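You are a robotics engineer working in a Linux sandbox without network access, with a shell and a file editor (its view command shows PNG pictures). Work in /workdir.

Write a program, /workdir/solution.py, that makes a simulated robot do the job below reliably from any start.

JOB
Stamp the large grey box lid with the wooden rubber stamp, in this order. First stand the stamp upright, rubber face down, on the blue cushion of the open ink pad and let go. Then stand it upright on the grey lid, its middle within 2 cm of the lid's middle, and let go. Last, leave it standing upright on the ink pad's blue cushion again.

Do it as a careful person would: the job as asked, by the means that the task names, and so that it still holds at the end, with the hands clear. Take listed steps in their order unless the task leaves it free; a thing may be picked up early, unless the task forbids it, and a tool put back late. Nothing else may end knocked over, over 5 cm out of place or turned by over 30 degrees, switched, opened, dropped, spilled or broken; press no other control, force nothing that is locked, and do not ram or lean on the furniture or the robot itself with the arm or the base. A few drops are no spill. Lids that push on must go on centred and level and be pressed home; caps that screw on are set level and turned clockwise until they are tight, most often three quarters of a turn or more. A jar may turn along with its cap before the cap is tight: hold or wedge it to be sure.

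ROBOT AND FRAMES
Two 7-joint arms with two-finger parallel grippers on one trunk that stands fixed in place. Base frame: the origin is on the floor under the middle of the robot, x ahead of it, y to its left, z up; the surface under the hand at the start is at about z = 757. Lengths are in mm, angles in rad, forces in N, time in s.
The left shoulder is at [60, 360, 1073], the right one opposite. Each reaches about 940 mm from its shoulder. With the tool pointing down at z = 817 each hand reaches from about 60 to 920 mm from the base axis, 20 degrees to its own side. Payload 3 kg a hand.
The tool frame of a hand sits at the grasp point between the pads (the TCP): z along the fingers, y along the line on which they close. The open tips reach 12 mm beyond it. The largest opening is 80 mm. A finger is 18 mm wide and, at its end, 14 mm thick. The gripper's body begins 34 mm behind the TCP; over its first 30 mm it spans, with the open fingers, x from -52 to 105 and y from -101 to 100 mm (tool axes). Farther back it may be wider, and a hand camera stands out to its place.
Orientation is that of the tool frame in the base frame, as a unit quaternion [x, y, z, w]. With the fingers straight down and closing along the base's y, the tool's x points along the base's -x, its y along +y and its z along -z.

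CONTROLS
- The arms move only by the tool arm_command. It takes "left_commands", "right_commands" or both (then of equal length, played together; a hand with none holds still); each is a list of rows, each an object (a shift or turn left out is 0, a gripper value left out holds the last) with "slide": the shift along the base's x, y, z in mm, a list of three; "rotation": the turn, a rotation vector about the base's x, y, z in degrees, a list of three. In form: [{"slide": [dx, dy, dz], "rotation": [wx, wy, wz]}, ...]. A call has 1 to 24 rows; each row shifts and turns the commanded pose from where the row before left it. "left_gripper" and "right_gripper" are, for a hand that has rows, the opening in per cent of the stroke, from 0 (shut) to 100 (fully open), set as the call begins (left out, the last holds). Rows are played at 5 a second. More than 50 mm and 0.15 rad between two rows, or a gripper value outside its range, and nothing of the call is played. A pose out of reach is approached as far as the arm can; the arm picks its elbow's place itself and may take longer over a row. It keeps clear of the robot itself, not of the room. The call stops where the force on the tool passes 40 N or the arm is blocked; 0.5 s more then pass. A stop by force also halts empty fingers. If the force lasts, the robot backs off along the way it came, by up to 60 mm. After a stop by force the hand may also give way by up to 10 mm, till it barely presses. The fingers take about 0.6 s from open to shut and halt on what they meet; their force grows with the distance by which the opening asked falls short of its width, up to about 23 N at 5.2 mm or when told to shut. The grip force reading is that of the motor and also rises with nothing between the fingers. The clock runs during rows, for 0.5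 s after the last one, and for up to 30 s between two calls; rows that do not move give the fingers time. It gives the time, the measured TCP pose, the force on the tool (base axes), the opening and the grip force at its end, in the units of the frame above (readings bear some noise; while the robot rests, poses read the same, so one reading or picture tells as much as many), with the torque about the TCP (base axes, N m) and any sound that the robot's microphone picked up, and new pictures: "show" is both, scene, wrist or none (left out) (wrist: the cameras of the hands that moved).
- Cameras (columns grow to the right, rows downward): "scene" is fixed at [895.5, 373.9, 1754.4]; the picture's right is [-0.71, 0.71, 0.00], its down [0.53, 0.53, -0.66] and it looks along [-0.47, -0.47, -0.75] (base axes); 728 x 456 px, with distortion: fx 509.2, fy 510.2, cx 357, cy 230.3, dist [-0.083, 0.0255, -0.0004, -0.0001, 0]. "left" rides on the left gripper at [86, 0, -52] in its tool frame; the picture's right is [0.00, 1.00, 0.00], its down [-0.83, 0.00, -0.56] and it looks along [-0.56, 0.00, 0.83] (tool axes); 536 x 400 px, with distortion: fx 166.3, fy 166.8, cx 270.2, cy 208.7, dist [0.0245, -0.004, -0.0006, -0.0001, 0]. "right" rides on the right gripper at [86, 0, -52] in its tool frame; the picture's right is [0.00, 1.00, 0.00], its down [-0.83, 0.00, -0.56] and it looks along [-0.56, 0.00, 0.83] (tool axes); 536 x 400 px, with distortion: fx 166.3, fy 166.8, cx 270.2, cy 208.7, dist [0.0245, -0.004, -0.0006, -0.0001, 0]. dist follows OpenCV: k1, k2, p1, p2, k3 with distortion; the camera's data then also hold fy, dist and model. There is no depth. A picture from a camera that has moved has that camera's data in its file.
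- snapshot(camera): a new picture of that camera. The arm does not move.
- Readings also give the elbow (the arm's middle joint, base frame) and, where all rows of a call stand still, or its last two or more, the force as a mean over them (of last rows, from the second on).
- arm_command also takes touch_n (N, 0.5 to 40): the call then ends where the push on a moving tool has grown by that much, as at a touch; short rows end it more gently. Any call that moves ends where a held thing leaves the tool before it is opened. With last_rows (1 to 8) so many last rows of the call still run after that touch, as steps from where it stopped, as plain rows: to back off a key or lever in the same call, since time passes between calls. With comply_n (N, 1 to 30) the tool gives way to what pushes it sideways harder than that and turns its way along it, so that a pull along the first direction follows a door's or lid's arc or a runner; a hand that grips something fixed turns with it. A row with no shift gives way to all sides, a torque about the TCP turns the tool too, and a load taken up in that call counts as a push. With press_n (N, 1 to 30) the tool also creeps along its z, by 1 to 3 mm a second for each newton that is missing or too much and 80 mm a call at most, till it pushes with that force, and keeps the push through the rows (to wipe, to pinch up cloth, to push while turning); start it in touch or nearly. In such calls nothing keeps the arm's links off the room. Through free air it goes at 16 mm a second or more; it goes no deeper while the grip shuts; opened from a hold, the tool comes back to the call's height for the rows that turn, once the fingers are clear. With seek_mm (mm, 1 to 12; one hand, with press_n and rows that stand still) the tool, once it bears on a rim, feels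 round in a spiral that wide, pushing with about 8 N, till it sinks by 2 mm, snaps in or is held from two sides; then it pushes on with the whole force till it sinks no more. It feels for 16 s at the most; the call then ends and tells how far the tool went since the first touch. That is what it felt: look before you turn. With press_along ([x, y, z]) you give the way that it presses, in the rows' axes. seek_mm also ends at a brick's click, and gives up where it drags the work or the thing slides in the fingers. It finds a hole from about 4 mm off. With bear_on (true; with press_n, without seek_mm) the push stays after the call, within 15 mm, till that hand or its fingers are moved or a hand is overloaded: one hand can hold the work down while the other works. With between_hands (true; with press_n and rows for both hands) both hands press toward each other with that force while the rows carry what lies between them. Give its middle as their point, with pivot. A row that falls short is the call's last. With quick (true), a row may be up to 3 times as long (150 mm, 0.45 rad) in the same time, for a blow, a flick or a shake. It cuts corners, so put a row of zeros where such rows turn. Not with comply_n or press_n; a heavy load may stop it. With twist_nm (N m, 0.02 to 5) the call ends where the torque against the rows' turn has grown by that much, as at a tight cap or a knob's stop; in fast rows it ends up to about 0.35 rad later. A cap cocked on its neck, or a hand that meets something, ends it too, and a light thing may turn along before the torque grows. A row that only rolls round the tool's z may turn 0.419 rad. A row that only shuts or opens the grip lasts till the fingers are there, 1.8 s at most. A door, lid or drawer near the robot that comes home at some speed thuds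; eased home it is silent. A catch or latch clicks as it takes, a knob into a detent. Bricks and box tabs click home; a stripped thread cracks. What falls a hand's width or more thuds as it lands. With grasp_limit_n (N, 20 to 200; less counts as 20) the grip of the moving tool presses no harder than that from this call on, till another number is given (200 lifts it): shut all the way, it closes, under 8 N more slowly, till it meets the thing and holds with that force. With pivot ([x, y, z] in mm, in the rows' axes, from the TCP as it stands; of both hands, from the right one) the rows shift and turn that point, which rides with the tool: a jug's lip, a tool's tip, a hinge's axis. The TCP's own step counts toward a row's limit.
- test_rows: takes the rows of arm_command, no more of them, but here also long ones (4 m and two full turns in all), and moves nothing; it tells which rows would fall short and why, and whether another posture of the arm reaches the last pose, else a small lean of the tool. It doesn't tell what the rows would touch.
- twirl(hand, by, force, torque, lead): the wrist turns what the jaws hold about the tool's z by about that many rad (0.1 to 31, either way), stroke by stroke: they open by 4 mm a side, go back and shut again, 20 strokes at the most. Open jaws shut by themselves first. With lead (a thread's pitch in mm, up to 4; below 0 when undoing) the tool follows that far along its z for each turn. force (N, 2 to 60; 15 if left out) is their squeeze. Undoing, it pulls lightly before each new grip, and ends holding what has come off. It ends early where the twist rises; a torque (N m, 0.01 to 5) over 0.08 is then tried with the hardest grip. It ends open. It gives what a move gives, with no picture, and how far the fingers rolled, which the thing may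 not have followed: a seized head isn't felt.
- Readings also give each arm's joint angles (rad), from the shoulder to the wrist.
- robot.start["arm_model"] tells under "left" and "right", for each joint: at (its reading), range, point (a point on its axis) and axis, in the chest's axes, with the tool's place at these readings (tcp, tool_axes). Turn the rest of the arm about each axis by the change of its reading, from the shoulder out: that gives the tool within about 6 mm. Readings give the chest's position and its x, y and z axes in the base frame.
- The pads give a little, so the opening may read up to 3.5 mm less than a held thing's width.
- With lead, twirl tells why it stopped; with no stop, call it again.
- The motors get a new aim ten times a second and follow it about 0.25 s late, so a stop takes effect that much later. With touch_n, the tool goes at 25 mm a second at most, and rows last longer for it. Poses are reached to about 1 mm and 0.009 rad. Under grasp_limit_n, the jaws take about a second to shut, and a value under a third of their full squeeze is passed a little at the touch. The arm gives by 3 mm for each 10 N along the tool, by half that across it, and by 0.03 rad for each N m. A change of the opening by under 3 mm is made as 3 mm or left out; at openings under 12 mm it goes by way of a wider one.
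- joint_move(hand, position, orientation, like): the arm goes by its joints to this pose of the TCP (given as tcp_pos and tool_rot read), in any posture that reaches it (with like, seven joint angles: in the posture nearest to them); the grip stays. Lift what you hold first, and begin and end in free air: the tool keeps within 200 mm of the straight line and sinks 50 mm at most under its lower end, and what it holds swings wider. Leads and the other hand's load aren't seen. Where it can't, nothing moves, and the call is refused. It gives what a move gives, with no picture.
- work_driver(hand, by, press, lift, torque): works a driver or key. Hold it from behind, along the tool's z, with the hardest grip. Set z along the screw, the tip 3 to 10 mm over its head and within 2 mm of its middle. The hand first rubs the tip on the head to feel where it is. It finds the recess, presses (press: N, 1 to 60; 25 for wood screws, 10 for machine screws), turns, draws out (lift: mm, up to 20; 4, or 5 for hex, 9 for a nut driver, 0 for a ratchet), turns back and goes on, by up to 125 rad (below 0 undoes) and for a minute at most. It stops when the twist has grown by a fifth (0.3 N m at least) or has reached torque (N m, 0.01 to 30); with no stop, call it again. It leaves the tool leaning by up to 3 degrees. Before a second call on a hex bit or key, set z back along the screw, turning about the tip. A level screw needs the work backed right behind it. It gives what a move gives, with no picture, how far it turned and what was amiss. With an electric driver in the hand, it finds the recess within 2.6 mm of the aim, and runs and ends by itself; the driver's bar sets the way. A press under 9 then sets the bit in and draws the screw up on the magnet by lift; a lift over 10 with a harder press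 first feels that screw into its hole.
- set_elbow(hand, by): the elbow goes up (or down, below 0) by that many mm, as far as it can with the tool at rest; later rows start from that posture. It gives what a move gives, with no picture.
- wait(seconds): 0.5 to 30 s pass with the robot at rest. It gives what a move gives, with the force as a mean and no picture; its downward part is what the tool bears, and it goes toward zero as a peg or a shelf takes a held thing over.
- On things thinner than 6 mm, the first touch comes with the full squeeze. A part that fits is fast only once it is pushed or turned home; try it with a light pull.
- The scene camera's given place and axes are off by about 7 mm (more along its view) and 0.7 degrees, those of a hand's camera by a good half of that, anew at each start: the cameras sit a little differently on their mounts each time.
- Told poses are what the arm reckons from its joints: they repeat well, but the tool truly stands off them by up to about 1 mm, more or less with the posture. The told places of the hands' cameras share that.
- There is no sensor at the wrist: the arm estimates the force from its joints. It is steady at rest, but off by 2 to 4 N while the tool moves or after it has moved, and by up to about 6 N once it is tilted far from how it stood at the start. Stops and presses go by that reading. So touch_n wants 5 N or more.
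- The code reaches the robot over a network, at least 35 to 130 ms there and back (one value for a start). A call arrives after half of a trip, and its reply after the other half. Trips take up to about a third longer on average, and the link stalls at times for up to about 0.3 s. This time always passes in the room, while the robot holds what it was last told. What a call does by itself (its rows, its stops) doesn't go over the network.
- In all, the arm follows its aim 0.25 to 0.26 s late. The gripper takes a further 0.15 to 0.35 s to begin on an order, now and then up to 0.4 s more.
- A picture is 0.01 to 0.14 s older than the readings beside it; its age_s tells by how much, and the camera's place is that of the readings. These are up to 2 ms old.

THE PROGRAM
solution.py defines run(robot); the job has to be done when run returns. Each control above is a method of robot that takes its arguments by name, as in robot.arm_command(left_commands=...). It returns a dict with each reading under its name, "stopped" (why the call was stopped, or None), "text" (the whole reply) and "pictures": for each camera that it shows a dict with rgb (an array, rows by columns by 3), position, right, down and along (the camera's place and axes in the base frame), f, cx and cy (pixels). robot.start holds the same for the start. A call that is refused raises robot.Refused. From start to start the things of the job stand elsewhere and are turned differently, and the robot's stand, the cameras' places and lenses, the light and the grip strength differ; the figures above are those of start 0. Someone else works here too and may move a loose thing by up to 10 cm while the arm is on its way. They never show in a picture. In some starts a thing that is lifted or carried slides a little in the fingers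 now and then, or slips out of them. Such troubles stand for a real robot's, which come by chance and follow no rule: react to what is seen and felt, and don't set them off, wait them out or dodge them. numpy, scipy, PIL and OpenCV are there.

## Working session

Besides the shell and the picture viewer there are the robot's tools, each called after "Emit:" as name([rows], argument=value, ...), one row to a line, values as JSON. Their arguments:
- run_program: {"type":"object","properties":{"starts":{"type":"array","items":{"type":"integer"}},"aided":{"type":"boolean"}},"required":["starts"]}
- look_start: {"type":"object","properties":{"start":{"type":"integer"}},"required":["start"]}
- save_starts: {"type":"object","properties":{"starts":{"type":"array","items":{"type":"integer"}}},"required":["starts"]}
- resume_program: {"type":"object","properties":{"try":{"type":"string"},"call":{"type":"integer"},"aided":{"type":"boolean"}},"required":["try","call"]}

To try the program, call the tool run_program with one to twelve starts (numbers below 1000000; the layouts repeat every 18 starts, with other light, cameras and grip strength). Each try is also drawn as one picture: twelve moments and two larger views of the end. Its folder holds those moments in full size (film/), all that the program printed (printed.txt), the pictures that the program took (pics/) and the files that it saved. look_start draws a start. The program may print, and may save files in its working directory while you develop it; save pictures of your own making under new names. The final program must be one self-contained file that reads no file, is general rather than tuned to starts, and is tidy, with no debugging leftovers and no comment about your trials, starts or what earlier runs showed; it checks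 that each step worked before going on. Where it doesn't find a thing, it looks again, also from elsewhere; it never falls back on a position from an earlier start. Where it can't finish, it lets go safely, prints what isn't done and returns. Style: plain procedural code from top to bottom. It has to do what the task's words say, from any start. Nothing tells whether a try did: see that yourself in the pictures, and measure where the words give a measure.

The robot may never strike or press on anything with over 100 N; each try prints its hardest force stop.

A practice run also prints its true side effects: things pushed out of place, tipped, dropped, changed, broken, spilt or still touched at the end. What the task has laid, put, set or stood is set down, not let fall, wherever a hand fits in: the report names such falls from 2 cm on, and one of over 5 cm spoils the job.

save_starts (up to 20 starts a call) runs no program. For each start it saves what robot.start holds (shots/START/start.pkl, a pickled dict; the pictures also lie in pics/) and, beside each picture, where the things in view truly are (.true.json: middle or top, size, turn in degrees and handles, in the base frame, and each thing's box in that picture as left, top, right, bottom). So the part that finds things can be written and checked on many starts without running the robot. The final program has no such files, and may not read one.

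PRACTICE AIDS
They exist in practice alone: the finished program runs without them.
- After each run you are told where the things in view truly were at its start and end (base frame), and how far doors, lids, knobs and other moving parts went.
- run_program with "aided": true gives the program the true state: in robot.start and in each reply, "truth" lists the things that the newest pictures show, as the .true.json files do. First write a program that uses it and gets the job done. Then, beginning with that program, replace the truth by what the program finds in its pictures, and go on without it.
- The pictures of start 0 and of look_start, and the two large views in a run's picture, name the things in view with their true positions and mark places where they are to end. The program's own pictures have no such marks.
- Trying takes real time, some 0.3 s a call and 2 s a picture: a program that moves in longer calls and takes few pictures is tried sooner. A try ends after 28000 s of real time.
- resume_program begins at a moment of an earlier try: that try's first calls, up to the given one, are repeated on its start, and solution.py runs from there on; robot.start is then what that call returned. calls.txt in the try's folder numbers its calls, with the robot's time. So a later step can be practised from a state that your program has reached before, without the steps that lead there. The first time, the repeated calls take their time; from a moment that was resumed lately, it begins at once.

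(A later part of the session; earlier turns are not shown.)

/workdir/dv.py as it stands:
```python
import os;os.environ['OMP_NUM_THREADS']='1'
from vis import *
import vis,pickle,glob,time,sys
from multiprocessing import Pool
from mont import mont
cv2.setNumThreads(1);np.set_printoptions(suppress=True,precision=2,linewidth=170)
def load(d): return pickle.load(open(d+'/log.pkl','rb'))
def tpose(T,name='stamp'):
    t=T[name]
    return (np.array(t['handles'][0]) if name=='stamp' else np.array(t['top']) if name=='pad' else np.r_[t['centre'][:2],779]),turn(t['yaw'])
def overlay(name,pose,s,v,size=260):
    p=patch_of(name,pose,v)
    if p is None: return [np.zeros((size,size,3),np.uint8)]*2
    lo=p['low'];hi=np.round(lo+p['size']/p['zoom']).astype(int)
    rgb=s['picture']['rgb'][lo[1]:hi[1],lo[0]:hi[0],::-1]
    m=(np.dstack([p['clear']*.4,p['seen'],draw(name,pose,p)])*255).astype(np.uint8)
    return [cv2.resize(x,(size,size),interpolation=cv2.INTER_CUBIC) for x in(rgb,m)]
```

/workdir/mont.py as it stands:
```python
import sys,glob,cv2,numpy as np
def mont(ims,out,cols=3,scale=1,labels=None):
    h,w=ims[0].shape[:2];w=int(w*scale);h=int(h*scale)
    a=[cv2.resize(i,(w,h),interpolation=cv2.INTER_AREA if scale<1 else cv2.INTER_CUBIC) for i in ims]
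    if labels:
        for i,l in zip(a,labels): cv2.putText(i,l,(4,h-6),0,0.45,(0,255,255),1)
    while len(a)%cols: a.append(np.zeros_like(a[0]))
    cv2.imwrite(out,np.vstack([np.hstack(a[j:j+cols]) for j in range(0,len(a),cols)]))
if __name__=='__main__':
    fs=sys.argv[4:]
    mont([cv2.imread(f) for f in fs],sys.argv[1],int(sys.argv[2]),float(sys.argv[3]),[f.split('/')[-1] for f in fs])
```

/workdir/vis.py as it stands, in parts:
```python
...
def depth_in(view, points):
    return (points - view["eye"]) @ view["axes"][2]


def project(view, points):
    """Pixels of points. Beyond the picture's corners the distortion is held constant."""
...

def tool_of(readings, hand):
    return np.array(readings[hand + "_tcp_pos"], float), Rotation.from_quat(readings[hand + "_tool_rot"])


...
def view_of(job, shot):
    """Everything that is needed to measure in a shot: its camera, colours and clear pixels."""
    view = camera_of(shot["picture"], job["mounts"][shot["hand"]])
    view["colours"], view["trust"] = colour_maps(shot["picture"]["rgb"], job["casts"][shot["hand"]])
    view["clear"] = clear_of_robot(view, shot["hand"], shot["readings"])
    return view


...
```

Emit:
run_program(starts=[0,2,3,5,7,9,10,11], aided=true)

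```text
start 0: the program ran to its end; ended at 154 s after 142 calls; force stops 0; side effects: none; picture: runs/012_start0/film.png
truly, at the start (base frame, mm): rubber stamp middle [676.0, -395.0, 799.0], turned -90.0 degrees; ink pad top [535.0, -340.0, 774.0], turned 174.0 degrees; box lid middle [559.0, 117.0, 772.0], turned -37.0 degrees; lollipop gift pack middle [422.0, -858.0, 900.0], turned -5.0 degrees; lollipop gift pack middle [422.0, -855.0, 860.0], turned 180.0 degrees; lollipop gift pack middle [422.0, -851.0, 820.0], turned -10.0 degrees; lollipop gift pack middle [422.0, -850.0, 780.0], turned 180.0 degrees; wrapper scrap middle [950.0, -66.0, 760.0], its own corners [[943.0, -56.0, 760.0], [945.0, -78.0, 760.0], [956.0, -77.0, 760.0], [955.0, -55.0, 760.0]], 100% lying open; ink pad middle [532.0, -376.0, 768.0], turned 174.0 degrees; lollipop gift pack middle [692.0, -810.0, 980.0], turned 10.0 degrees
truly, at the end (base frame, mm): rubber stamp middle [535.0, -340.0, 813.0], turned 175.0 degrees; ink pad top [535.0, -340.0, 774.0], turned 174.0 degrees; box lid middle [559.0, 117.0, 772.0], turned -37.0 degrees; ink pad middle [532.0, -376.0, 768.0], turned 174.0 degrees

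start 2: the program ran to its end; ended at 153 s after 133 calls; force stops 0; side effects: none; picture: runs/012_start2/film.png
truly, at the start (base frame, mm): rubber stamp middle [647.0, -312.0, 799.0], turned -90.0 degrees; ink pad top [556.0, -161.0, 774.0], turned -18.0 degrees; box lid middle [640.0, 173.0, 772.0], turned -5.0 degrees; ink pad middle [567.0, -126.0, 768.0], turned -18.0 degrees
truly, at the end (base frame, mm): rubber stamp middle [555.0, -160.0, 813.0], turned -18.0 degrees; ink pad top [556.0, -161.0, 774.0], turned -18.0 degrees; box lid middle [640.0, 173.0, 772.0], turned -5.0 degrees; lollipop gift pack middle [472.0, -758.0, 900.0], turned -5.0 degrees; lollipop gift pack middle [472.0, -755.0, 860.0], turned 180.0 degrees; lollipop gift pack middle [472.0, -751.0, 820.0], turned -10.0 degrees; lollipop gift pack middle [742.0, -710.0, 980.0], turned 10.0 degrees; lollipop gift pack middle [472.0, -750.0, 780.0], turned 180.0 degrees; lollipop gift pack middle [742.0, -715.0, 940.0], turned 178.0 degrees; lollipop gift pack middle [742.0, -724.0, 900.0], turned 5.0 degrees; lollipop gift pack middle [742.0, -727.0, 860.0], turned -170.0 degrees; lollipop gift pack middle [734.0, -728.0, 820.0], turned 170.0 degrees

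start 3: the program ran to its end; ended at 154 s after 133 calls; force stops 0; side effects: none; picture: runs/012_start3/film.png
truly, at the start (base frame, mm): rubber stamp middle [852.0, -233.0, 799.0], turned -90.0 degrees; ink pad top [749.0, -81.0, 774.0], turned -93.0 degrees; box lid middle [649.0, 256.0, 772.0], turned -121.0 degrees; lollipop gift pack middle [522.0, -808.0, 900.0], turned -5.0 degrees; lollipop gift pack middle [522.0, -805.0, 860.0], turned -180.0 degrees; lollipop gift pack middle [522.0, -801.0, 820.0], turned -10.0 degrees; lollipop gift pack middle [522.0, -800.0, 780.0], turned 180.0 degrees; lollipop gift pack middle [792.0, -760.0, 980.0], turned 10.0 degrees; lollipop gift pack middle [792.0, -765.0, 940.0], turned 178.0 degrees; lollipop gift pack middle [792.0, -774.0, 900.0], turned 5.0 degrees; lollipop gift pack middle [792.0, -777.0, 860.0], turned -170.0 degrees; lollipop gift pack middle [784.0, -778.0, 820.0], turned 170.0 degrees
truly, at the end (base frame, mm): rubber stamp middle [747.0, -83.0, 813.0], turned -91.0 degrees; ink pad top [749.0, -81.0, 774.0], turned -93.0 degrees; box lid middle [649.0, 256.0, 772.0], turned -121.0 degrees; lollipop gift pack middle [522.0, -808.0, 900.0], turned -5.0 degrees; lollipop gift pack middle [522.0, -805.0, 860.0], turned -180.0 degrees; lollipop gift pack middle [522.0, -801.0, 820.0], turned -10.0 degrees; lollipop gift pack middle [522.0, -800.0, 780.0], turned 180.0 degrees; lollipop gift pack middle [792.0, -760.0, 980.0], turned 10.0 degrees; lollipop gift pack middle [792.0, -765.0, 940.0], turned 178.0 degrees

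start 5: the program ran to its end; ended at 175 s after 210 calls; force stops 0; side effects: stamp tipped; stamp was dropped, not set down; rubber stamp was let fall 5 cm into its place; picture: runs/012_start5/film.png
truly, at the start (base frame, mm): rubber stamp middle [584.0, -214.0, 799.0], turned -90.0 degrees; ink pad top [753.0, -351.0, 774.0], turned -14.0 degrees; box lid middle [631.0, 251.0, 772.0], turned 88.0 degrees; ink pad middle [762.0, -316.0, 768.0], turned -14.0 degrees
truly, at the end (base frame, mm): rubber stamp middle [733.0, -273.0, 784.0], turned 163.0 degrees; ink pad top [753.0, -352.0, 774.0], turned -14.0 degrees; box lid middle [631.0, 251.0, 772.0], turned 88.0 degrees; ink pad middle [762.0, -317.0, 768.0], turned -14.0 degrees
Not done: stamp the middle of the lid; leave the stamp standing on the pad

start 7: the program ran to its end; ended at 150 s after 139 calls; force stops 0; side effects: none; picture: runs/012_start7/film.png
truly, at the start (base frame, mm): rubber stamp middle [682.0, -210.0, 799.0], turned -90.0 degrees; ink pad top [542.0, -117.0, 774.0], turned 22.0 degrees; box lid middle [704.0, 261.0, 772.0], turned 76.0 degrees; ink pad middle [529.0, -83.0, 768.0], turned 22.0 degrees
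truly, at the end (base frame, mm): rubber stamp middle [541.0, -118.0, 813.0], turned -158.0 degrees; ink pad top [542.0, -117.0, 774.0], turned 22.0 degrees; box lid middle [704.0, 261.0, 772.0], turned 76.0 degrees; lollipop gift pack middle [472.0, -808.0, 900.0], turned -5.0 degrees; lollipop gift pack middle [472.0, -805.0, 860.0], turned -180.0 degrees; lollipop gift pack middle [472.0, -801.0, 820.0], turned -10.0 degrees; lollipop gift pack middle [742.0, -760.0, 980.0], turned 10.0 degrees; lollipop gift pack middle [472.0, -800.0, 780.0], turned 180.0 degrees; lollipop gift pack middle [742.0, -765.0, 940.0], turned 178.0 degrees; lollipop gift pack middle [742.0, -774.0, 900.0], turned 5.0 degrees; ink pad middle [529.0, -83.0, 768.0], turned 22.0 degrees; lollipop gift pack middle [742.0, -777.0, 860.0], turned -170.0 degrees

start 9: the program ran to its end; ended at 163 s after 147 calls; force stops 0; side effects: none; picture: runs/012_start9/film.png
truly, at the start (base frame, mm): rubber stamp middle [734.0, -356.0, 799.0], turned -90.0 degrees; ink pad top [639.0, -232.0, 774.0], turned -5.0 degrees; box lid middle [673.0, 69.0, 772.0], turned -178.0 degrees; lollipop gift pack middle [472.0, -858.0, 900.0], turned -5.0 degrees; lollipop gift pack middle [472.0, -855.0, 860.0], turned 180.0 degrees; lollipop gift pack middle [472.0, -851.0, 820.0], turned -10.0 degrees; lollipop gift pack middle [472.0, -850.0, 780.0], turned 180.0 degrees; ink pad middle [642.0, -196.0, 768.0], turned -5.0 degrees
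truly, at the end (base frame, mm): rubber stamp middle [639.0, -232.0, 813.0], turned -5.0 degrees; ink pad top [638.0, -234.0, 774.0], turned -5.0 degrees; box lid middle [673.0, 69.0, 772.0], turned -178.0 degrees; ink pad middle [642.0, -198.0, 768.0], turned -5.0 degrees; empty spare bag middle [477.0, 883.0, 757.0]

start 10: the program ran to its end; ended at 146 s after 134 calls; force stops 0; side effects: none; picture: runs/012_start10/film.png
truly, at the start (base frame, mm): rubber stamp middle [601.0, -262.0, 799.0], turned -90.0 degrees; ink pad top [513.0, -76.0, 774.0], turned -35.0 degrees; box lid middle [560.0, 241.0, 772.0], turned 177.0 degrees; ink pad middle [534.0, -46.0, 768.0], turned -35.0 degrees
truly, at the end (base frame, mm): rubber stamp middle [512.0, -76.0, 813.0], turned -33.0 degrees; ink pad top [513.0, -76.0, 774.0], turned -35.0 degrees; box lid middle [560.0, 241.0, 772.0], turned 177.0 degrees; lollipop gift pack middle [422.0, -808.0, 900.0], turned -5.0 degrees; lollipop gift pack middle [422.0, -805.0, 860.0], turned 180.0 degrees; lollipop gift pack middle [692.0, -760.0, 980.0], turned 10.0 degrees; lollipop gift pack middle [422.0, -801.0, 820.0], turned -10.0 degrees; lollipop gift pack middle [692.0, -765.0, 940.0], turned 178.0 degrees; lollipop gift pack middle [422.0, -800.0, 780.0], turned 180.0 degrees; lollipop gift pack middle [692.0, -774.0, 900.0], turned 5.0 degrees; lollipop gift pack middle [692.0, -777.0, 860.0], turned -170.0 degrees; ink pad middle [534.0, -46.0, 768.0], turned -35.0 degrees; lollipop gift pack middle [684.0, -778.0, 820.0], turned 170.0 degrees; lollipop gift pack middle [678.0, -789.0, 780.0], turned 180.0 degrees

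start 11: the program ran to its end; ended at 152 s after 149 calls; force stops 0; side effects: none; picture: runs/012_start11/film.png
truly, at the start (base frame, mm): rubber stamp middle [826.0, -205.0, 799.0], turned -90.0 degrees; ink pad top [543.0, -373.0, 774.0], turned -116.0 degrees; box lid middle [514.0, 247.0, 772.0], turned 101.0 degrees; ink pad middle [576.0, -389.0, 768.0], turned -116.0 degrees; lollipop gift pack middle [692.0, -760.0, 980.0], turned 10.0 degrees; lollipop gift pack middle [692.0, -765.0, 940.0], turned 178.0 degrees; lollipop gift pack middle [692.0, -774.0, 900.0], turned 5.0 degrees; lollipop gift pack middle [692.0, -777.0, 860.0], turned -170.0 degrees
truly, at the end (base frame, mm): rubber stamp middle [543.0, -372.0, 813.0], turned -116.0 degrees; ink pad top [543.0, -373.0, 774.0], turned -116.0 degrees; box lid middle [514.0, 247.0, 772.0], turned 101.0 degrees; ink pad middle [576.0, -389.0, 768.0], turned -116.0 degrees
```

```bash
cd /workdir && for s in 0 2 3 7 9 10 11; do echo == $s; grep -A4 HARNESS runs/012_start$s/out.txt | grep -v HARNESS | cut -c1-175; grep -E "unwind|SLID|SHORT|left the|pick_up False" runs/012_start$s/out.txt | cut -c1-170; done; echo == 5;  grep -A16 HARNESS runs/012_start5/out.txt | cut -c1-200
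```

```text
== 0
  95.0 move right at [535.   91.6 859.5  16.4 -44.   -0.2] wanted [581.6 105.7 908.7  16.4 -44.   -0.2] F[-0.1, -2.2, -2.0] SHORT (0.0s)
  95.8 move right at [535.7  90.8 863.7  16.4 -44.   -0.2] wanted [581.6 105.7 990.   16.4 -44.   -0.2] F[-0.9, -0.1, -2.8] SHORT (0.0s)
  95.8 stands_on lid False [492.6 103.1 840.3] y103 t0 TRUE [493.0, 104.0, 840.0] y-77 t0 (0.0s)
  95.8 make_plan lid right [492.6 103.1 827.3  43.4  -0.    0. ] -> [559.6 115.8 827.3  42.8  -0.    0. ] o60 from [492.6 103.1 840.3] y103 t0 TRUE [493.0, 104.0, 840.0] y-77 
  69.6 unwind right [-1.063, -0.225, 1.093, 2.407, 0.265, 0.866, -0.85] -> [0.187, -0.094, 0.028, 2.21, 0.007, 1.026, 0.213] (0.0s)
  90.9 move right at [536.   92.1 854.6  17.1 -43.6   0. ] wanted [534.7  90.6 853.4  15.1 -48.1  -0.1] F[0.1, 0.1, -1.3] SHORT (0.0s)
  92.8 move right at [535.5  91.3 858.6  16.4 -44.   -0.2] wanted [559.8 115.1 869.4  32.9  -0.1  -0.1] F[0.3, -1.2, -1.7] SHORT (0.0s)
  95.0 move right at [535.   91.6 859.5  16.4 -44.   -0.2] wanted [581.6 105.7 908.7  16.4 -44.   -0.2] F[-0.1, -2.2, -2.0] SHORT (0.0s)
  95.8 move right at [535.7  90.8 863.7  16.4 -44.   -0.2] wanted [581.6 105.7 990.   16.4 -44.   -0.2] F[-0.9, -0.1, -2.8] SHORT (0.0s)
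== 2
  98.1 stands_on lid False [690.5  75.  840. ] y-27 t0 TRUE [690.0, 75.0, 840.0] y-27 t0 (0.0s)
  98.1 make_plan lid left [690.5  75.  827.  -27.3  -0.    0. ] -> [640.9 172.6 827.  -24.9  -0.    0. ] o60 from [690.5  75.  840. ] y-27 t0 TRUE [690.0, 75.0, 840.0] y-27 t0
 112.8 pick_up True w27.0 f41 [690.4  75.4 840. ] y-27 t0 TRUE [690.0, 75.0, 840.0] y-27 t0 (0.2s)
 119.3 move left at [641.  172.4 827.  -24.8   0.   -0.2] wanted [641.1 172.3 816.2 -24.8   0.   -0.2] F[0.1, 0.9, -0.8]  the force on the tool changed b (0.0s)
== 3
  94.6 move left at [710.5  45.6 862.9 -43.3 -23.3   0.5] wanted [730.2  26.4 925.1 -43.3 -23.3   0.5] F[0.9, -1.0, -0.5] SHORT (0.0s)
  95.5 move left at [709.7  44.6 873.5 -43.3 -23.3   0.5] wanted [730.2  26.4 990.  -43.3 -23.3   0.5] F[0.9, -1.0, -0.4] SHORT (0.0s)
  95.5 stands_on lid False [743.   36.9 821.5] y-141 t0 TRUE [743.0, 38.0, 821.0] y-142 t0 (0.0s)
  95.5 make_plan lid left [743.   36.9 808.5 -21.4  -0.    0. ] -> [649.5 257.3 827.5 -21.5  -0.    0. ] o60 from [743.   36.9 821.5] y-141 t0 TRUE [743.0, 38.0, 821.0] y-142 
  90.4 move left at [711.3  46.  859.7 -43.3 -23.1   0.4] wanted [711.1  45.2 858.5 -44.9 -27.7   0.3] F[-0.1, -1.2, -0.4] SHORT (0.0s)
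  92.2 move left at [710.3  45.3 860.6 -43.3 -23.2   0.3] wanted [712.7  35.7 874.5 -31.8  20.3   0.3] F[-0.1, -0.1, -0.3] SHORT (0.0s)
  94.6 move left at [710.5  45.6 862.9 -43.3 -23.3   0.5] wanted [730.2  26.4 925.1 -43.3 -23.3   0.5] F[0.9, -1.0, -0.5] SHORT (0.0s)
  95.5 move left at [709.7  44.6 873.5 -43.3 -23.3   0.5] wanted [730.2  26.4 990.  -43.3 -23.3   0.5] F[0.9, -1.0, -0.4] SHORT (0.0s)
== 7
  55.8 move right at [ 704.6 -185.2  838.1   46.2  -41.8   -0.1] wanted [ 736.4 -151.5  889.3   46.2  -41.8   -0.1] F[0.3, -3.2, 1.9] SHORT (0.0s)
  56.7 move right at [ 704.1 -183.8  847.8   46.2  -41.8   -0.1] wanted [ 736.4 -151.5  990.    46.2  -41.8   -0.1] F[2.4, -3.4, 0.3] SHORT (0.0s)
  56.7 stands_on pad False [ 684.7 -221.4  821.5] y-105 t0 TRUE [684.0, -222.0, 821.0] y-104 t0 (0.0s)
  56.7 make_plan pad right [ 684.7 -221.4  808.5   45.2   -0.     0. ] -> [ 542.2 -117.2  822.5   -7.9   -0.     0. ] o60 from [ 684.7 -221.4  821.5] y-105 t0 TRUE [684.0, -22
  51.5 move right at [ 704.9 -185.8  836.3   46.2  -41.7   -0.2] wanted [ 709.  -181.6  834.7   44.4  -48.1    0.2] F[0.8, -0.8, -0.7] SHORT (0.0s)
  53.5 move right at [ 704.  -185.4  837.3   46.3  -41.8    0. ] wanted [ 681.7 -211.1  850.7   60.4   -0.1    0.2] F[1.5, -0.7, 0.5] SHORT (0.0s)
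  55.8 move right at [ 704.6 -185.2  838.1   46.2  -41.8   -0.1] wanted [ 736.4 -151.5  889.3   46.2  -41.8   -0.1] F[0.3, -3.2, 1.9] SHORT (0.0s)
  56.7 move right at [ 704.1 -183.8  847.8   46.2  -41.8   -0.1] wanted [ 736.4 -151.5  990.    46.2  -41.8   -0.1] F[2.4, -3.4, 0.3] SHORT (0.0s)
== 9
  91.8 move right at [668.2 -77.7 862.5  62.5 -43.7   0.3] wanted [692.4 -36.3 911.4  62.5 -43.6   0.2] F[2.0, -0.4, -1.0] SHORT (0.0s)
  93.1 move right at [668.1 -77.3 866.8  62.6 -43.8   0.3] wanted [692.4 -36.3 990.   62.5 -43.6   0.2] F[0.1, 0.4, -0.7] SHORT (0.0s)
  93.1 stands_on lid False [667.8 -69.8 816. ] y-11 t44 TRUE [669.0, -66.0, 802.0] y-11 t60 (0.0s)
  93.1 make_plan lid right [665.8 -78.6 806.7  77.5  -0.    0. ] -> [673.4  67.  827.   49.6  44.2   0. ] o60 from [667.8 -69.8 816. ] y-11 t44 TRUE [669.0, -66.0, 802.0] y-11
  71.2 unwind right [-0.653, 0.346, 0.93, 1.998, -0.339, 0.956, -0.518] -> [0.188, -0.094, 0.028, 2.21, 0.005, 1.023, 0.213] (0.0s)
  87.0 move right at [669.8 -79.  858.2  62.5 -43.5   0.3] wanted [674.7 -75.2 857.4  65.4 -48.1   0.1] F[1.3, -0.1, -1.0] SHORT (0.0s)
  89.3 move right at [669.9 -79.  860.6  62.5 -43.6   0.2] wanted [ 653.3 -102.9  873.4   28.4   -0.1    0.1] F[1.2, -0.3, -0.3] SHORT (0.0s)
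  91.8 move right at [668.2 -77.7 862.5  62.5 -43.7   0.3] wanted [692.4 -36.3 911.4  62.5 -43.6   0.2] F[2.0, -0.4, -1.0] SHORT (0.0s)
  93.1 move right at [668.1 -77.3 866.8  62.6 -43.8   0.3] wanted [692.4 -36.3 990.   62.5 -43.6   0.2] F[0.1, 0.4, -0.7] SHORT (0.0s)
 100.0 pick_up False w60.2 f0 [669.5 -64.7 802.8] y-11 t58 TRUE [669.0, -66.0, 802.0] y-11 t60 (0.1s)
== 10
 117.2 stands_on pad False [594.7 201.5 839.9] y-72 t0 TRUE [594.0, 202.0, 840.0] y-72 t0 (0.0s)
 117.2 make_plan pad left [594.7 201.5 826.9 -41.7  -0.    0. ] -> [512.9 -76.1 821.9  -4.7  -0.    0. ] o60 from [594.7 201.5 839.9] y-72 t0 TRUE [594.0, 202.0, 840.0] y-72 t
 130.4 pick_up True w26.4 f22 [595.3 201.4 839.9] y-71 t0 TRUE [594.0, 202.0, 840.0] y-72 t0 (0.3s)
 140.1 move left at [513.4 -76.2 820.9  -4.5   0.3  -0.1] wanted [513.  -75.9 811.1  -4.5  -0.    0.1] F[0.4, -0.4, 0.2]  the force on the tool changed b (0.0s)
== 11
  91.9 move right at [516.9 245.6 867.7  35.3 -13.2   0.1] wanted [530.6 255.  932.2  35.3 -13.2   0.1] F[0.0, -0.8, 1.0] SHORT (0.0s)
  92.8 move right at [517.9 246.1 878.9  35.3 -13.2   0.1] wanted [530.6 255.  990.   35.3 -13.2   0.1] F[1.2, -1.7, 0.1] SHORT (0.0s)
  92.8 stands_on lid False [501.4 235.  840.1] y-124 t0 TRUE [502.0, 235.0, 840.0] y-124 t0 (0.0s)
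  92.8 make_plan lid right [501.4 235.  827.1  56.1  -0.    0. ] -> [514.2 248.1 827.1  51.1  -0.    0. ] o60 from [501.4 235.  840.1] y-124 t0 TRUE [502.0, 235.0, 840.0] y-12
  87.5 move right at [517.6 246.8 862.3  35.2 -13.1  -0.3] wanted [528.9 247.2 854.7  32.8 -48.2  -0.3] F[0.7, -0.3, -0.1] SHORT (0.0s)
  89.7 move right at [516.9 245.9 862.3  35.2 -13.2  -0.3] wanted [514.6 248.3 870.7  36.4  -0.2  -0.3] F[0.5, -0.9, 0.7] SHORT (0.0s)
  91.9 move right at [516.9 245.6 867.7  35.3 -13.2   0.1] wanted [530.6 255.  932.2  35.3 -13.2   0.1] F[0.0, -0.8, 1.0] SHORT (0.0s)
  92.8 move right at [517.9 246.1 878.9  35.3 -13.2   0.1] wanted [530.6 255.  990.   35.3 -13.2   0.1] F[1.2, -1.7, 0.1] SHORT (0.0s)
== 5
       HARNESS DROP
  81.7 move right at [ 779.7 -324.2  856.8   10.   -22.9    0. ] wanted [ 806.1 -319.7  917.6    9.9  -22.8    0. ] F[1.4, 1.1, 1.3] SHORT (0.0s)
  82.5 move right at [ 779.6 -324.1  864.3    9.9  -22.8    0. ] wanted [ 806.1 -319.7  990.     9.9  -22.8    0. ] F[1.0, 1.3, 2.0] SHORT (0.0s)
  82.5 stands_on lid False [ 737.2 -259.4  790.3] y59 t101 TRUE [740.0, -253.0, 779.0] y163 t102 (0.0s)
  82.5 can_reach no right [ 733.8 -271.7  792.8   74.6  -54.     0. ] [632.1 253.1 827.4  65.4  47.1   0. ] (0.0s)
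  82.5 can_reach no right [ 733.8 -271.7  792.8   74.6  -54.     0. ] [632.1 253.1 827.4  45.4  47.1   0. ] (0.0s)
  82.5 can_reach no right [ 733.8 -271.7  792.8   74.6  -54.     0. ] [632.1 253.1 827.4  85.4  47.1   0. ] (0.0s)
  82.5 can_reach no right [ 733.8 -271.7  792.8   74.6  -54.     0. ] [632.1 253.1 827.4  25.4  47.1   0. ] (0.0s)
  82.5 can_reach no right [ 733.8 -271.7  792.8   74.6  -54.     0. ] [632.1 253.1 827.4   5.4  47.1   0. ] (0.0s)
  82.5 can_reach no right [ 737.2 -259.4  790.3   74.6  -46.     0. ] [632.1 253.1 840.4  65.4  55.1  -0. ] (0.0s)
  82.5 can_reach no right [ 737.2 -259.4  790.3   74.6  -46.     0. ] [632.1 253.1 840.4  45.4  55.1  -0. ] (0.0s)
  82.5 can_reach no right [ 737.2 -259.4  790.3   74.6  -46.     0. ] [632.1 253.1 840.4  85.4  55.1  -0. ] (0.0s)
  82.5 can_reach no right [ 737.2 -259.4  790.3   74.6  -46.     0. ] [632.1 253.1 840.4  25.4  55.1  -0. ] (0.0s)
  82.5 can_reach no right [ 737.2 -259.4  790.3   74.6  -46.     0. ] [632.1 253.1 840.4   5.4  55.1  -0. ] (0.0s)
  82.5 can_reach no right [ 733.8 -271.7  792.8   74.6  -54.     0. ] [632.1 253.1 827.4 105.4  47.1   0. ] (0.0s)
  82.5 can_reach no right [ 733.8 -271.7  792.8   74.6  -54.     0. ] [632.1 253.1 827.4 -14.6  47.1   0. ] (0.0s)
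  82.5 can_reach no right [ 737.2 -259.4  790.3   74.6  -46.     0. ] [632.1 253.1 840.4 105.4  55.1  -0. ] (0.0s)
```

```bash
cd /workdir && grep -A400 HARNESS runs/012_start5/out.txt | grep -v can_reach | cut -c1-260; grep -c can_reach runs/012_start5/out.txt; cat > t3.py <<'E'
from dv import *
d,t0,t1=sys.argv[1],float(sys.argv[2]),float(sys.argv[3])
L=[e for e in load(d) if t0<=e['readings']['clock']<=t1][:12]
ims=[]
for e in L:
    v=view_of(e['job'],e);im=e['picture']['rgb'][...,::-1].copy()
    c=project(v,np.array(e['T']['stamp']['centre'],float)); r=max(30,90*166/depth_in(v,np.array(e['T']['stamp']['centre'],float)))
    M=np.array([[150/r,0,150-c[0]*150/r],[0,150/r,150-c[1]*150/r]])
    im=cv2.warpAffine(im,M,(300,300),flags=cv2.INTER_CUBIC);cv2.putText(im,'%s %s %.0f'%(e['tag'],e['hand'][0],e['readings']['clock']),(2,14),0,.5,(0,255,255));ims.append(im)
while len(ims)%6: ims.append(0*ims[0])
cv2.imwrite('pics/t3.png',np.vstack([np.hstack(ims[i:i+6]) for i in range(0,len(ims),6)]))
E
python3 t3.py runs/012_start5 80 170
```

```text
       HARNESS DROP
  81.7 move right at [ 779.7 -324.2  856.8   10.   -22.9    0. ] wanted [ 806.1 -319.7  917.6    9.9  -22.8    0. ] F[1.4, 1.1, 1.3] SHORT (0.0s)
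  82.5 move right at [ 779.6 -324.1  864.3    9.9  -22.8    0. ] wanted [ 806.1 -319.7  990.     9.9  -22.8    0. ] F[1.0, 1.3, 2.0] SHORT (0.0s)
  82.5 stands_on lid False [ 737.2 -259.4  790.3] y59 t101 TRUE [740.0, -253.0, 779.0] y163 t102 (0.0s)
  82.5 make_plan lid right [ 733.8 -271.7  792.8 -105.4   36.     0. ] -> [632.1 253.1 827.4 205.4 -65.1  -0. ] o60 from [ 737.2 -259.4  790.3] y59 t101 TRUE [740.0, -253.0, 779.0] y163 t102 (0.4s)
  94.5 pick_up False w60.2 f0 [ 746.5 -230.   812.4] y-108 t57 TRUE [740.0, -253.0, 779.0] y163 t102 (0.2s)
  97.0 stands_on lid False [ 739.1 -255.5  781.6] y165 t89 TRUE [740.0, -253.0, 779.0] y163 t102 (0.0s)
  97.0 make_plan lid right [ 739.1 -255.5  782.9   74.9  -38.     0. ] -> [631.6 251.9 840.4  68.5  51.   -0. ] o44 from [ 739.1 -255.5  781.6] y165 t89 TRUE [740.0, -253.0, 779.0] y163 t102 (0.4s)
 111.1 pick_up False w44.2 f0 [ 739.1 -251.3  781.6] y164 t89 TRUE [740.0, -253.0, 779.0] y163 t102 (0.4s)
 113.8 stands_on lid False [ 739.  -251.5  781.6] y164 t89 TRUE [740.0, -253.0, 779.0] y163 t102 (0.0s)
 113.8 make_plan lid right [ 735.5 -264.   782.7   74.5  -46.    -0. ] -> [631.6 251.9 827.4  68.5  43.    0. ] o60 from [ 739.  -251.5  781.6] y164 t89 TRUE [740.0, -253.0, 779.0] y163 t102 (0.4s)
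 118.0 pick_up False w60.2 f0 [ 738.4 -253.6  775. ] y164 t110 TRUE [740.0, -253.0, 779.0] y163 t102 (0.2s)
 119.0 move right at [ 754.6 -194.3  852.5   74.5  -45.8   -0.2] wanted [ 767.5 -151.4  893.7   74.6  -46.     0.3] F[0.8, 1.5, 0.9] SHORT (0.0s)
 120.0 move right at [ 753.8 -191.3  863.6   74.5  -45.8   -0.2] wanted [ 767.5 -151.4  990.    74.6  -46.     0.3] F[0.6, 2.5, 3.5] SHORT (0.0s)
 120.0 stands_on lid False [ 738.3 -252.6  781.6] y165 t89 TRUE [740.0, -253.0, 779.0] y163 t102 (0.0s)
 120.0 make_plan lid right [ 734.8 -265.1  782.7   74.5  -46.    -0. ] -> [631.6 251.9 827.4  68.5  43.   -0. ] o60 from [ 738.3 -252.6  781.6] y165 t89 TRUE [740.0, -253.0, 779.0] y163 t102 (0.4s)
 125.4 pick_up False w60.2 f0 [ 738.9 -252.1  781.6] y164 t89 TRUE [740.0, -253.0, 779.0] y163 t102 (0.3s)
 126.8 move right at [ 753.8 -194.1  850.9   74.4  -46.    -0.1] wanted [ 757.5 -183.9  861.6   74.3  -46.1   -0. ] F[0.8, 3.1, 3.2] SHORT (0.0s)
 128.1 move right at [ 753.7 -190.2  920.4   74.4  -45.9   -0.2] wanted [ 757.5 -183.9  990.    74.3  -46.1   -0. ] F[0.2, 5.0, 0.0] SHORT (0.0s)
 128.1 stands_on lid False [ 738.4 -252.5  781.6] y165 t89 TRUE [740.0, -253.0, 779.0] y163 t102 (0.0s)
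 128.1 make_plan lid right [ 735.  -265.   782.7   74.6  -46.     0. ] -> [631.6 251.9 827.4  68.5  43.   -0. ] o60 from [ 738.4 -252.5  781.6] y165 t89 TRUE [740.0, -253.0, 779.0] y163 t102 (0.4s)
 133.2 pick_up False w60.2 f0 [ 738.8 -252.1  781.6] y164 t89 TRUE [740.0, -253.0, 779.0] y163 t102 (0.2s)
 134.6 move right at [ 754.6 -193.   855.8   75.   -45.9    0.2] wanted [ 757.7 -183.9  863.8   75.   -45.9    0.3] F[0.9, 4.3, 2.2] SHORT (0.0s)
 135.6 move right at [ 753.5 -188.8  922.8   75.1  -45.8    0.2] wanted [ 757.7 -183.9  990.    75.   -45.9    0.3] F[0.3, 3.5, 2.8] SHORT (0.0s)
 135.6 stands_on lid False [ 738.5 -252.1  781.6] y165 t89 TRUE [740.0, -253.0, 779.0] y163 t102 (0.0s)
 135.6 make_plan lid right [ 735.1 -264.6  782.7   74.6  -46.     0. ] -> [631.6 251.9 827.4  68.5  43.   -0. ] o60 from [ 738.5 -252.1  781.6] y165 t89 TRUE [740.0, -253.0, 779.0] y163 t102 (0.4s)
 140.8 pick_up False w60.2 f0 [ 738.8 -252.3  781.6] y164 t89 TRUE [740.0, -253.0, 779.0] y163 t102 (0.3s)
 142.2 move right at [ 753.9 -193.   853.    75.   -45.9    0.3] wanted [ 756.3 -184.5  861.8   74.5  -46.    -0.2] F[1.5, 2.2, 4.1] SHORT (0.0s)
 143.4 move right at [ 753.  -189.2  944.1   74.8  -45.5   -0.3] wanted [ 756.3 -184.5  990.    74.5  -46.    -0.2] F[-0.8, 2.6, 2.5] SHORT (0.0s)
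 143.4 stands_on lid False [ 738.6 -252.4  781.6] y165 t89 TRUE [740.0, -253.0, 779.0] y163 t102 (0.0s)
 143.4 make_plan lid right [ 735.2 -264.9  782.7   74.5  -46.     0. ] -> [631.6 251.9 827.4  68.5  43.    0. ] o60 from [ 738.6 -252.4  781.6] y165 t89 TRUE [740.0, -253.0, 779.0] y163 t102 (0.4s)
 148.8 pick_up False w60.2 f0 [ 738.8 -252.2  781.6] y165 t89 TRUE [740.0, -253.0, 779.0] y163 t102 (0.3s)
 150.5 move right at [ 754.7 -193.   854.9   74.1  -45.7   -0.4] wanted [ 757.1 -184.6  862.6   73.9  -45.8   -0.4] F[2.7, 2.8, 3.5] SHORT (0.0s)
 151.8 move right at [ 754.2 -189.2  934.    74.1  -45.5   -0.6] wanted [ 757.1 -184.6  990.    73.9  -45.8   -0.4] F[-0.5, 3.1, 2.5] SHORT (0.0s)
 151.8 stands_on lid False [ 738.6 -252.3  781.6] y165 t89 TRUE [740.0, -253.0, 779.0] y163 t102 (0.0s)
 151.8 make_plan lid right [ 735.2 -264.8  782.7   74.6  -46.     0. ] -> [631.6 251.9 827.4  68.5  43.    0. ] o60 from [ 738.6 -252.3  781.6] y165 t89 TRUE [740.0, -253.0, 779.0] y163 t102 (0.4s)
 156.8 pick_up False w60.2 f0 [ 738.9 -252.2  781.6] y164 t89 TRUE [740.0, -253.0, 779.0] y163 t102 (0.3s)
 158.3 move right at [ 753.7 -192.6  854.    75.   -45.8    0.5] wanted [ 757.6 -184.2  862.1   74.5  -45.9    0.2] F[2.5, 2.6, 0.8] SHORT (0.0s)
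 159.4 move right at [ 753.3 -190.2  910.1   74.9  -45.8    0.4] wanted [ 757.6 -184.2  990.    74.5  -45.9    0.2] F[-0.5, 2.0, 3.0] SHORT (0.0s)
 159.4 stands_on lid False [ 738.4 -252.2  781.6] y165 t89 TRUE [740.0, -253.0, 779.0] y163 t102 (0.0s)
 159.4 make_plan lid right [ 735.  -264.8  782.7   74.8  -46.     0. ] -> [631.6 251.9 827.4  68.5  43.   -0. ] o60 from [ 738.4 -252.2  781.6] y165 t89 TRUE [740.0, -253.0, 779.0] y163 t102 (0.4s)
 167.3 pick_up False w60.2 f0 [ 738.8 -252.1  781.6] y165 t89 TRUE [740.0, -253.0, 779.0] y163 t102 (0.4s)
 170.6 stands_on lid False [ 738.7 -252.   781.6] y165 t89 TRUE [740.0, -253.0, 779.0] y163 t102 (0.0s)
23
```

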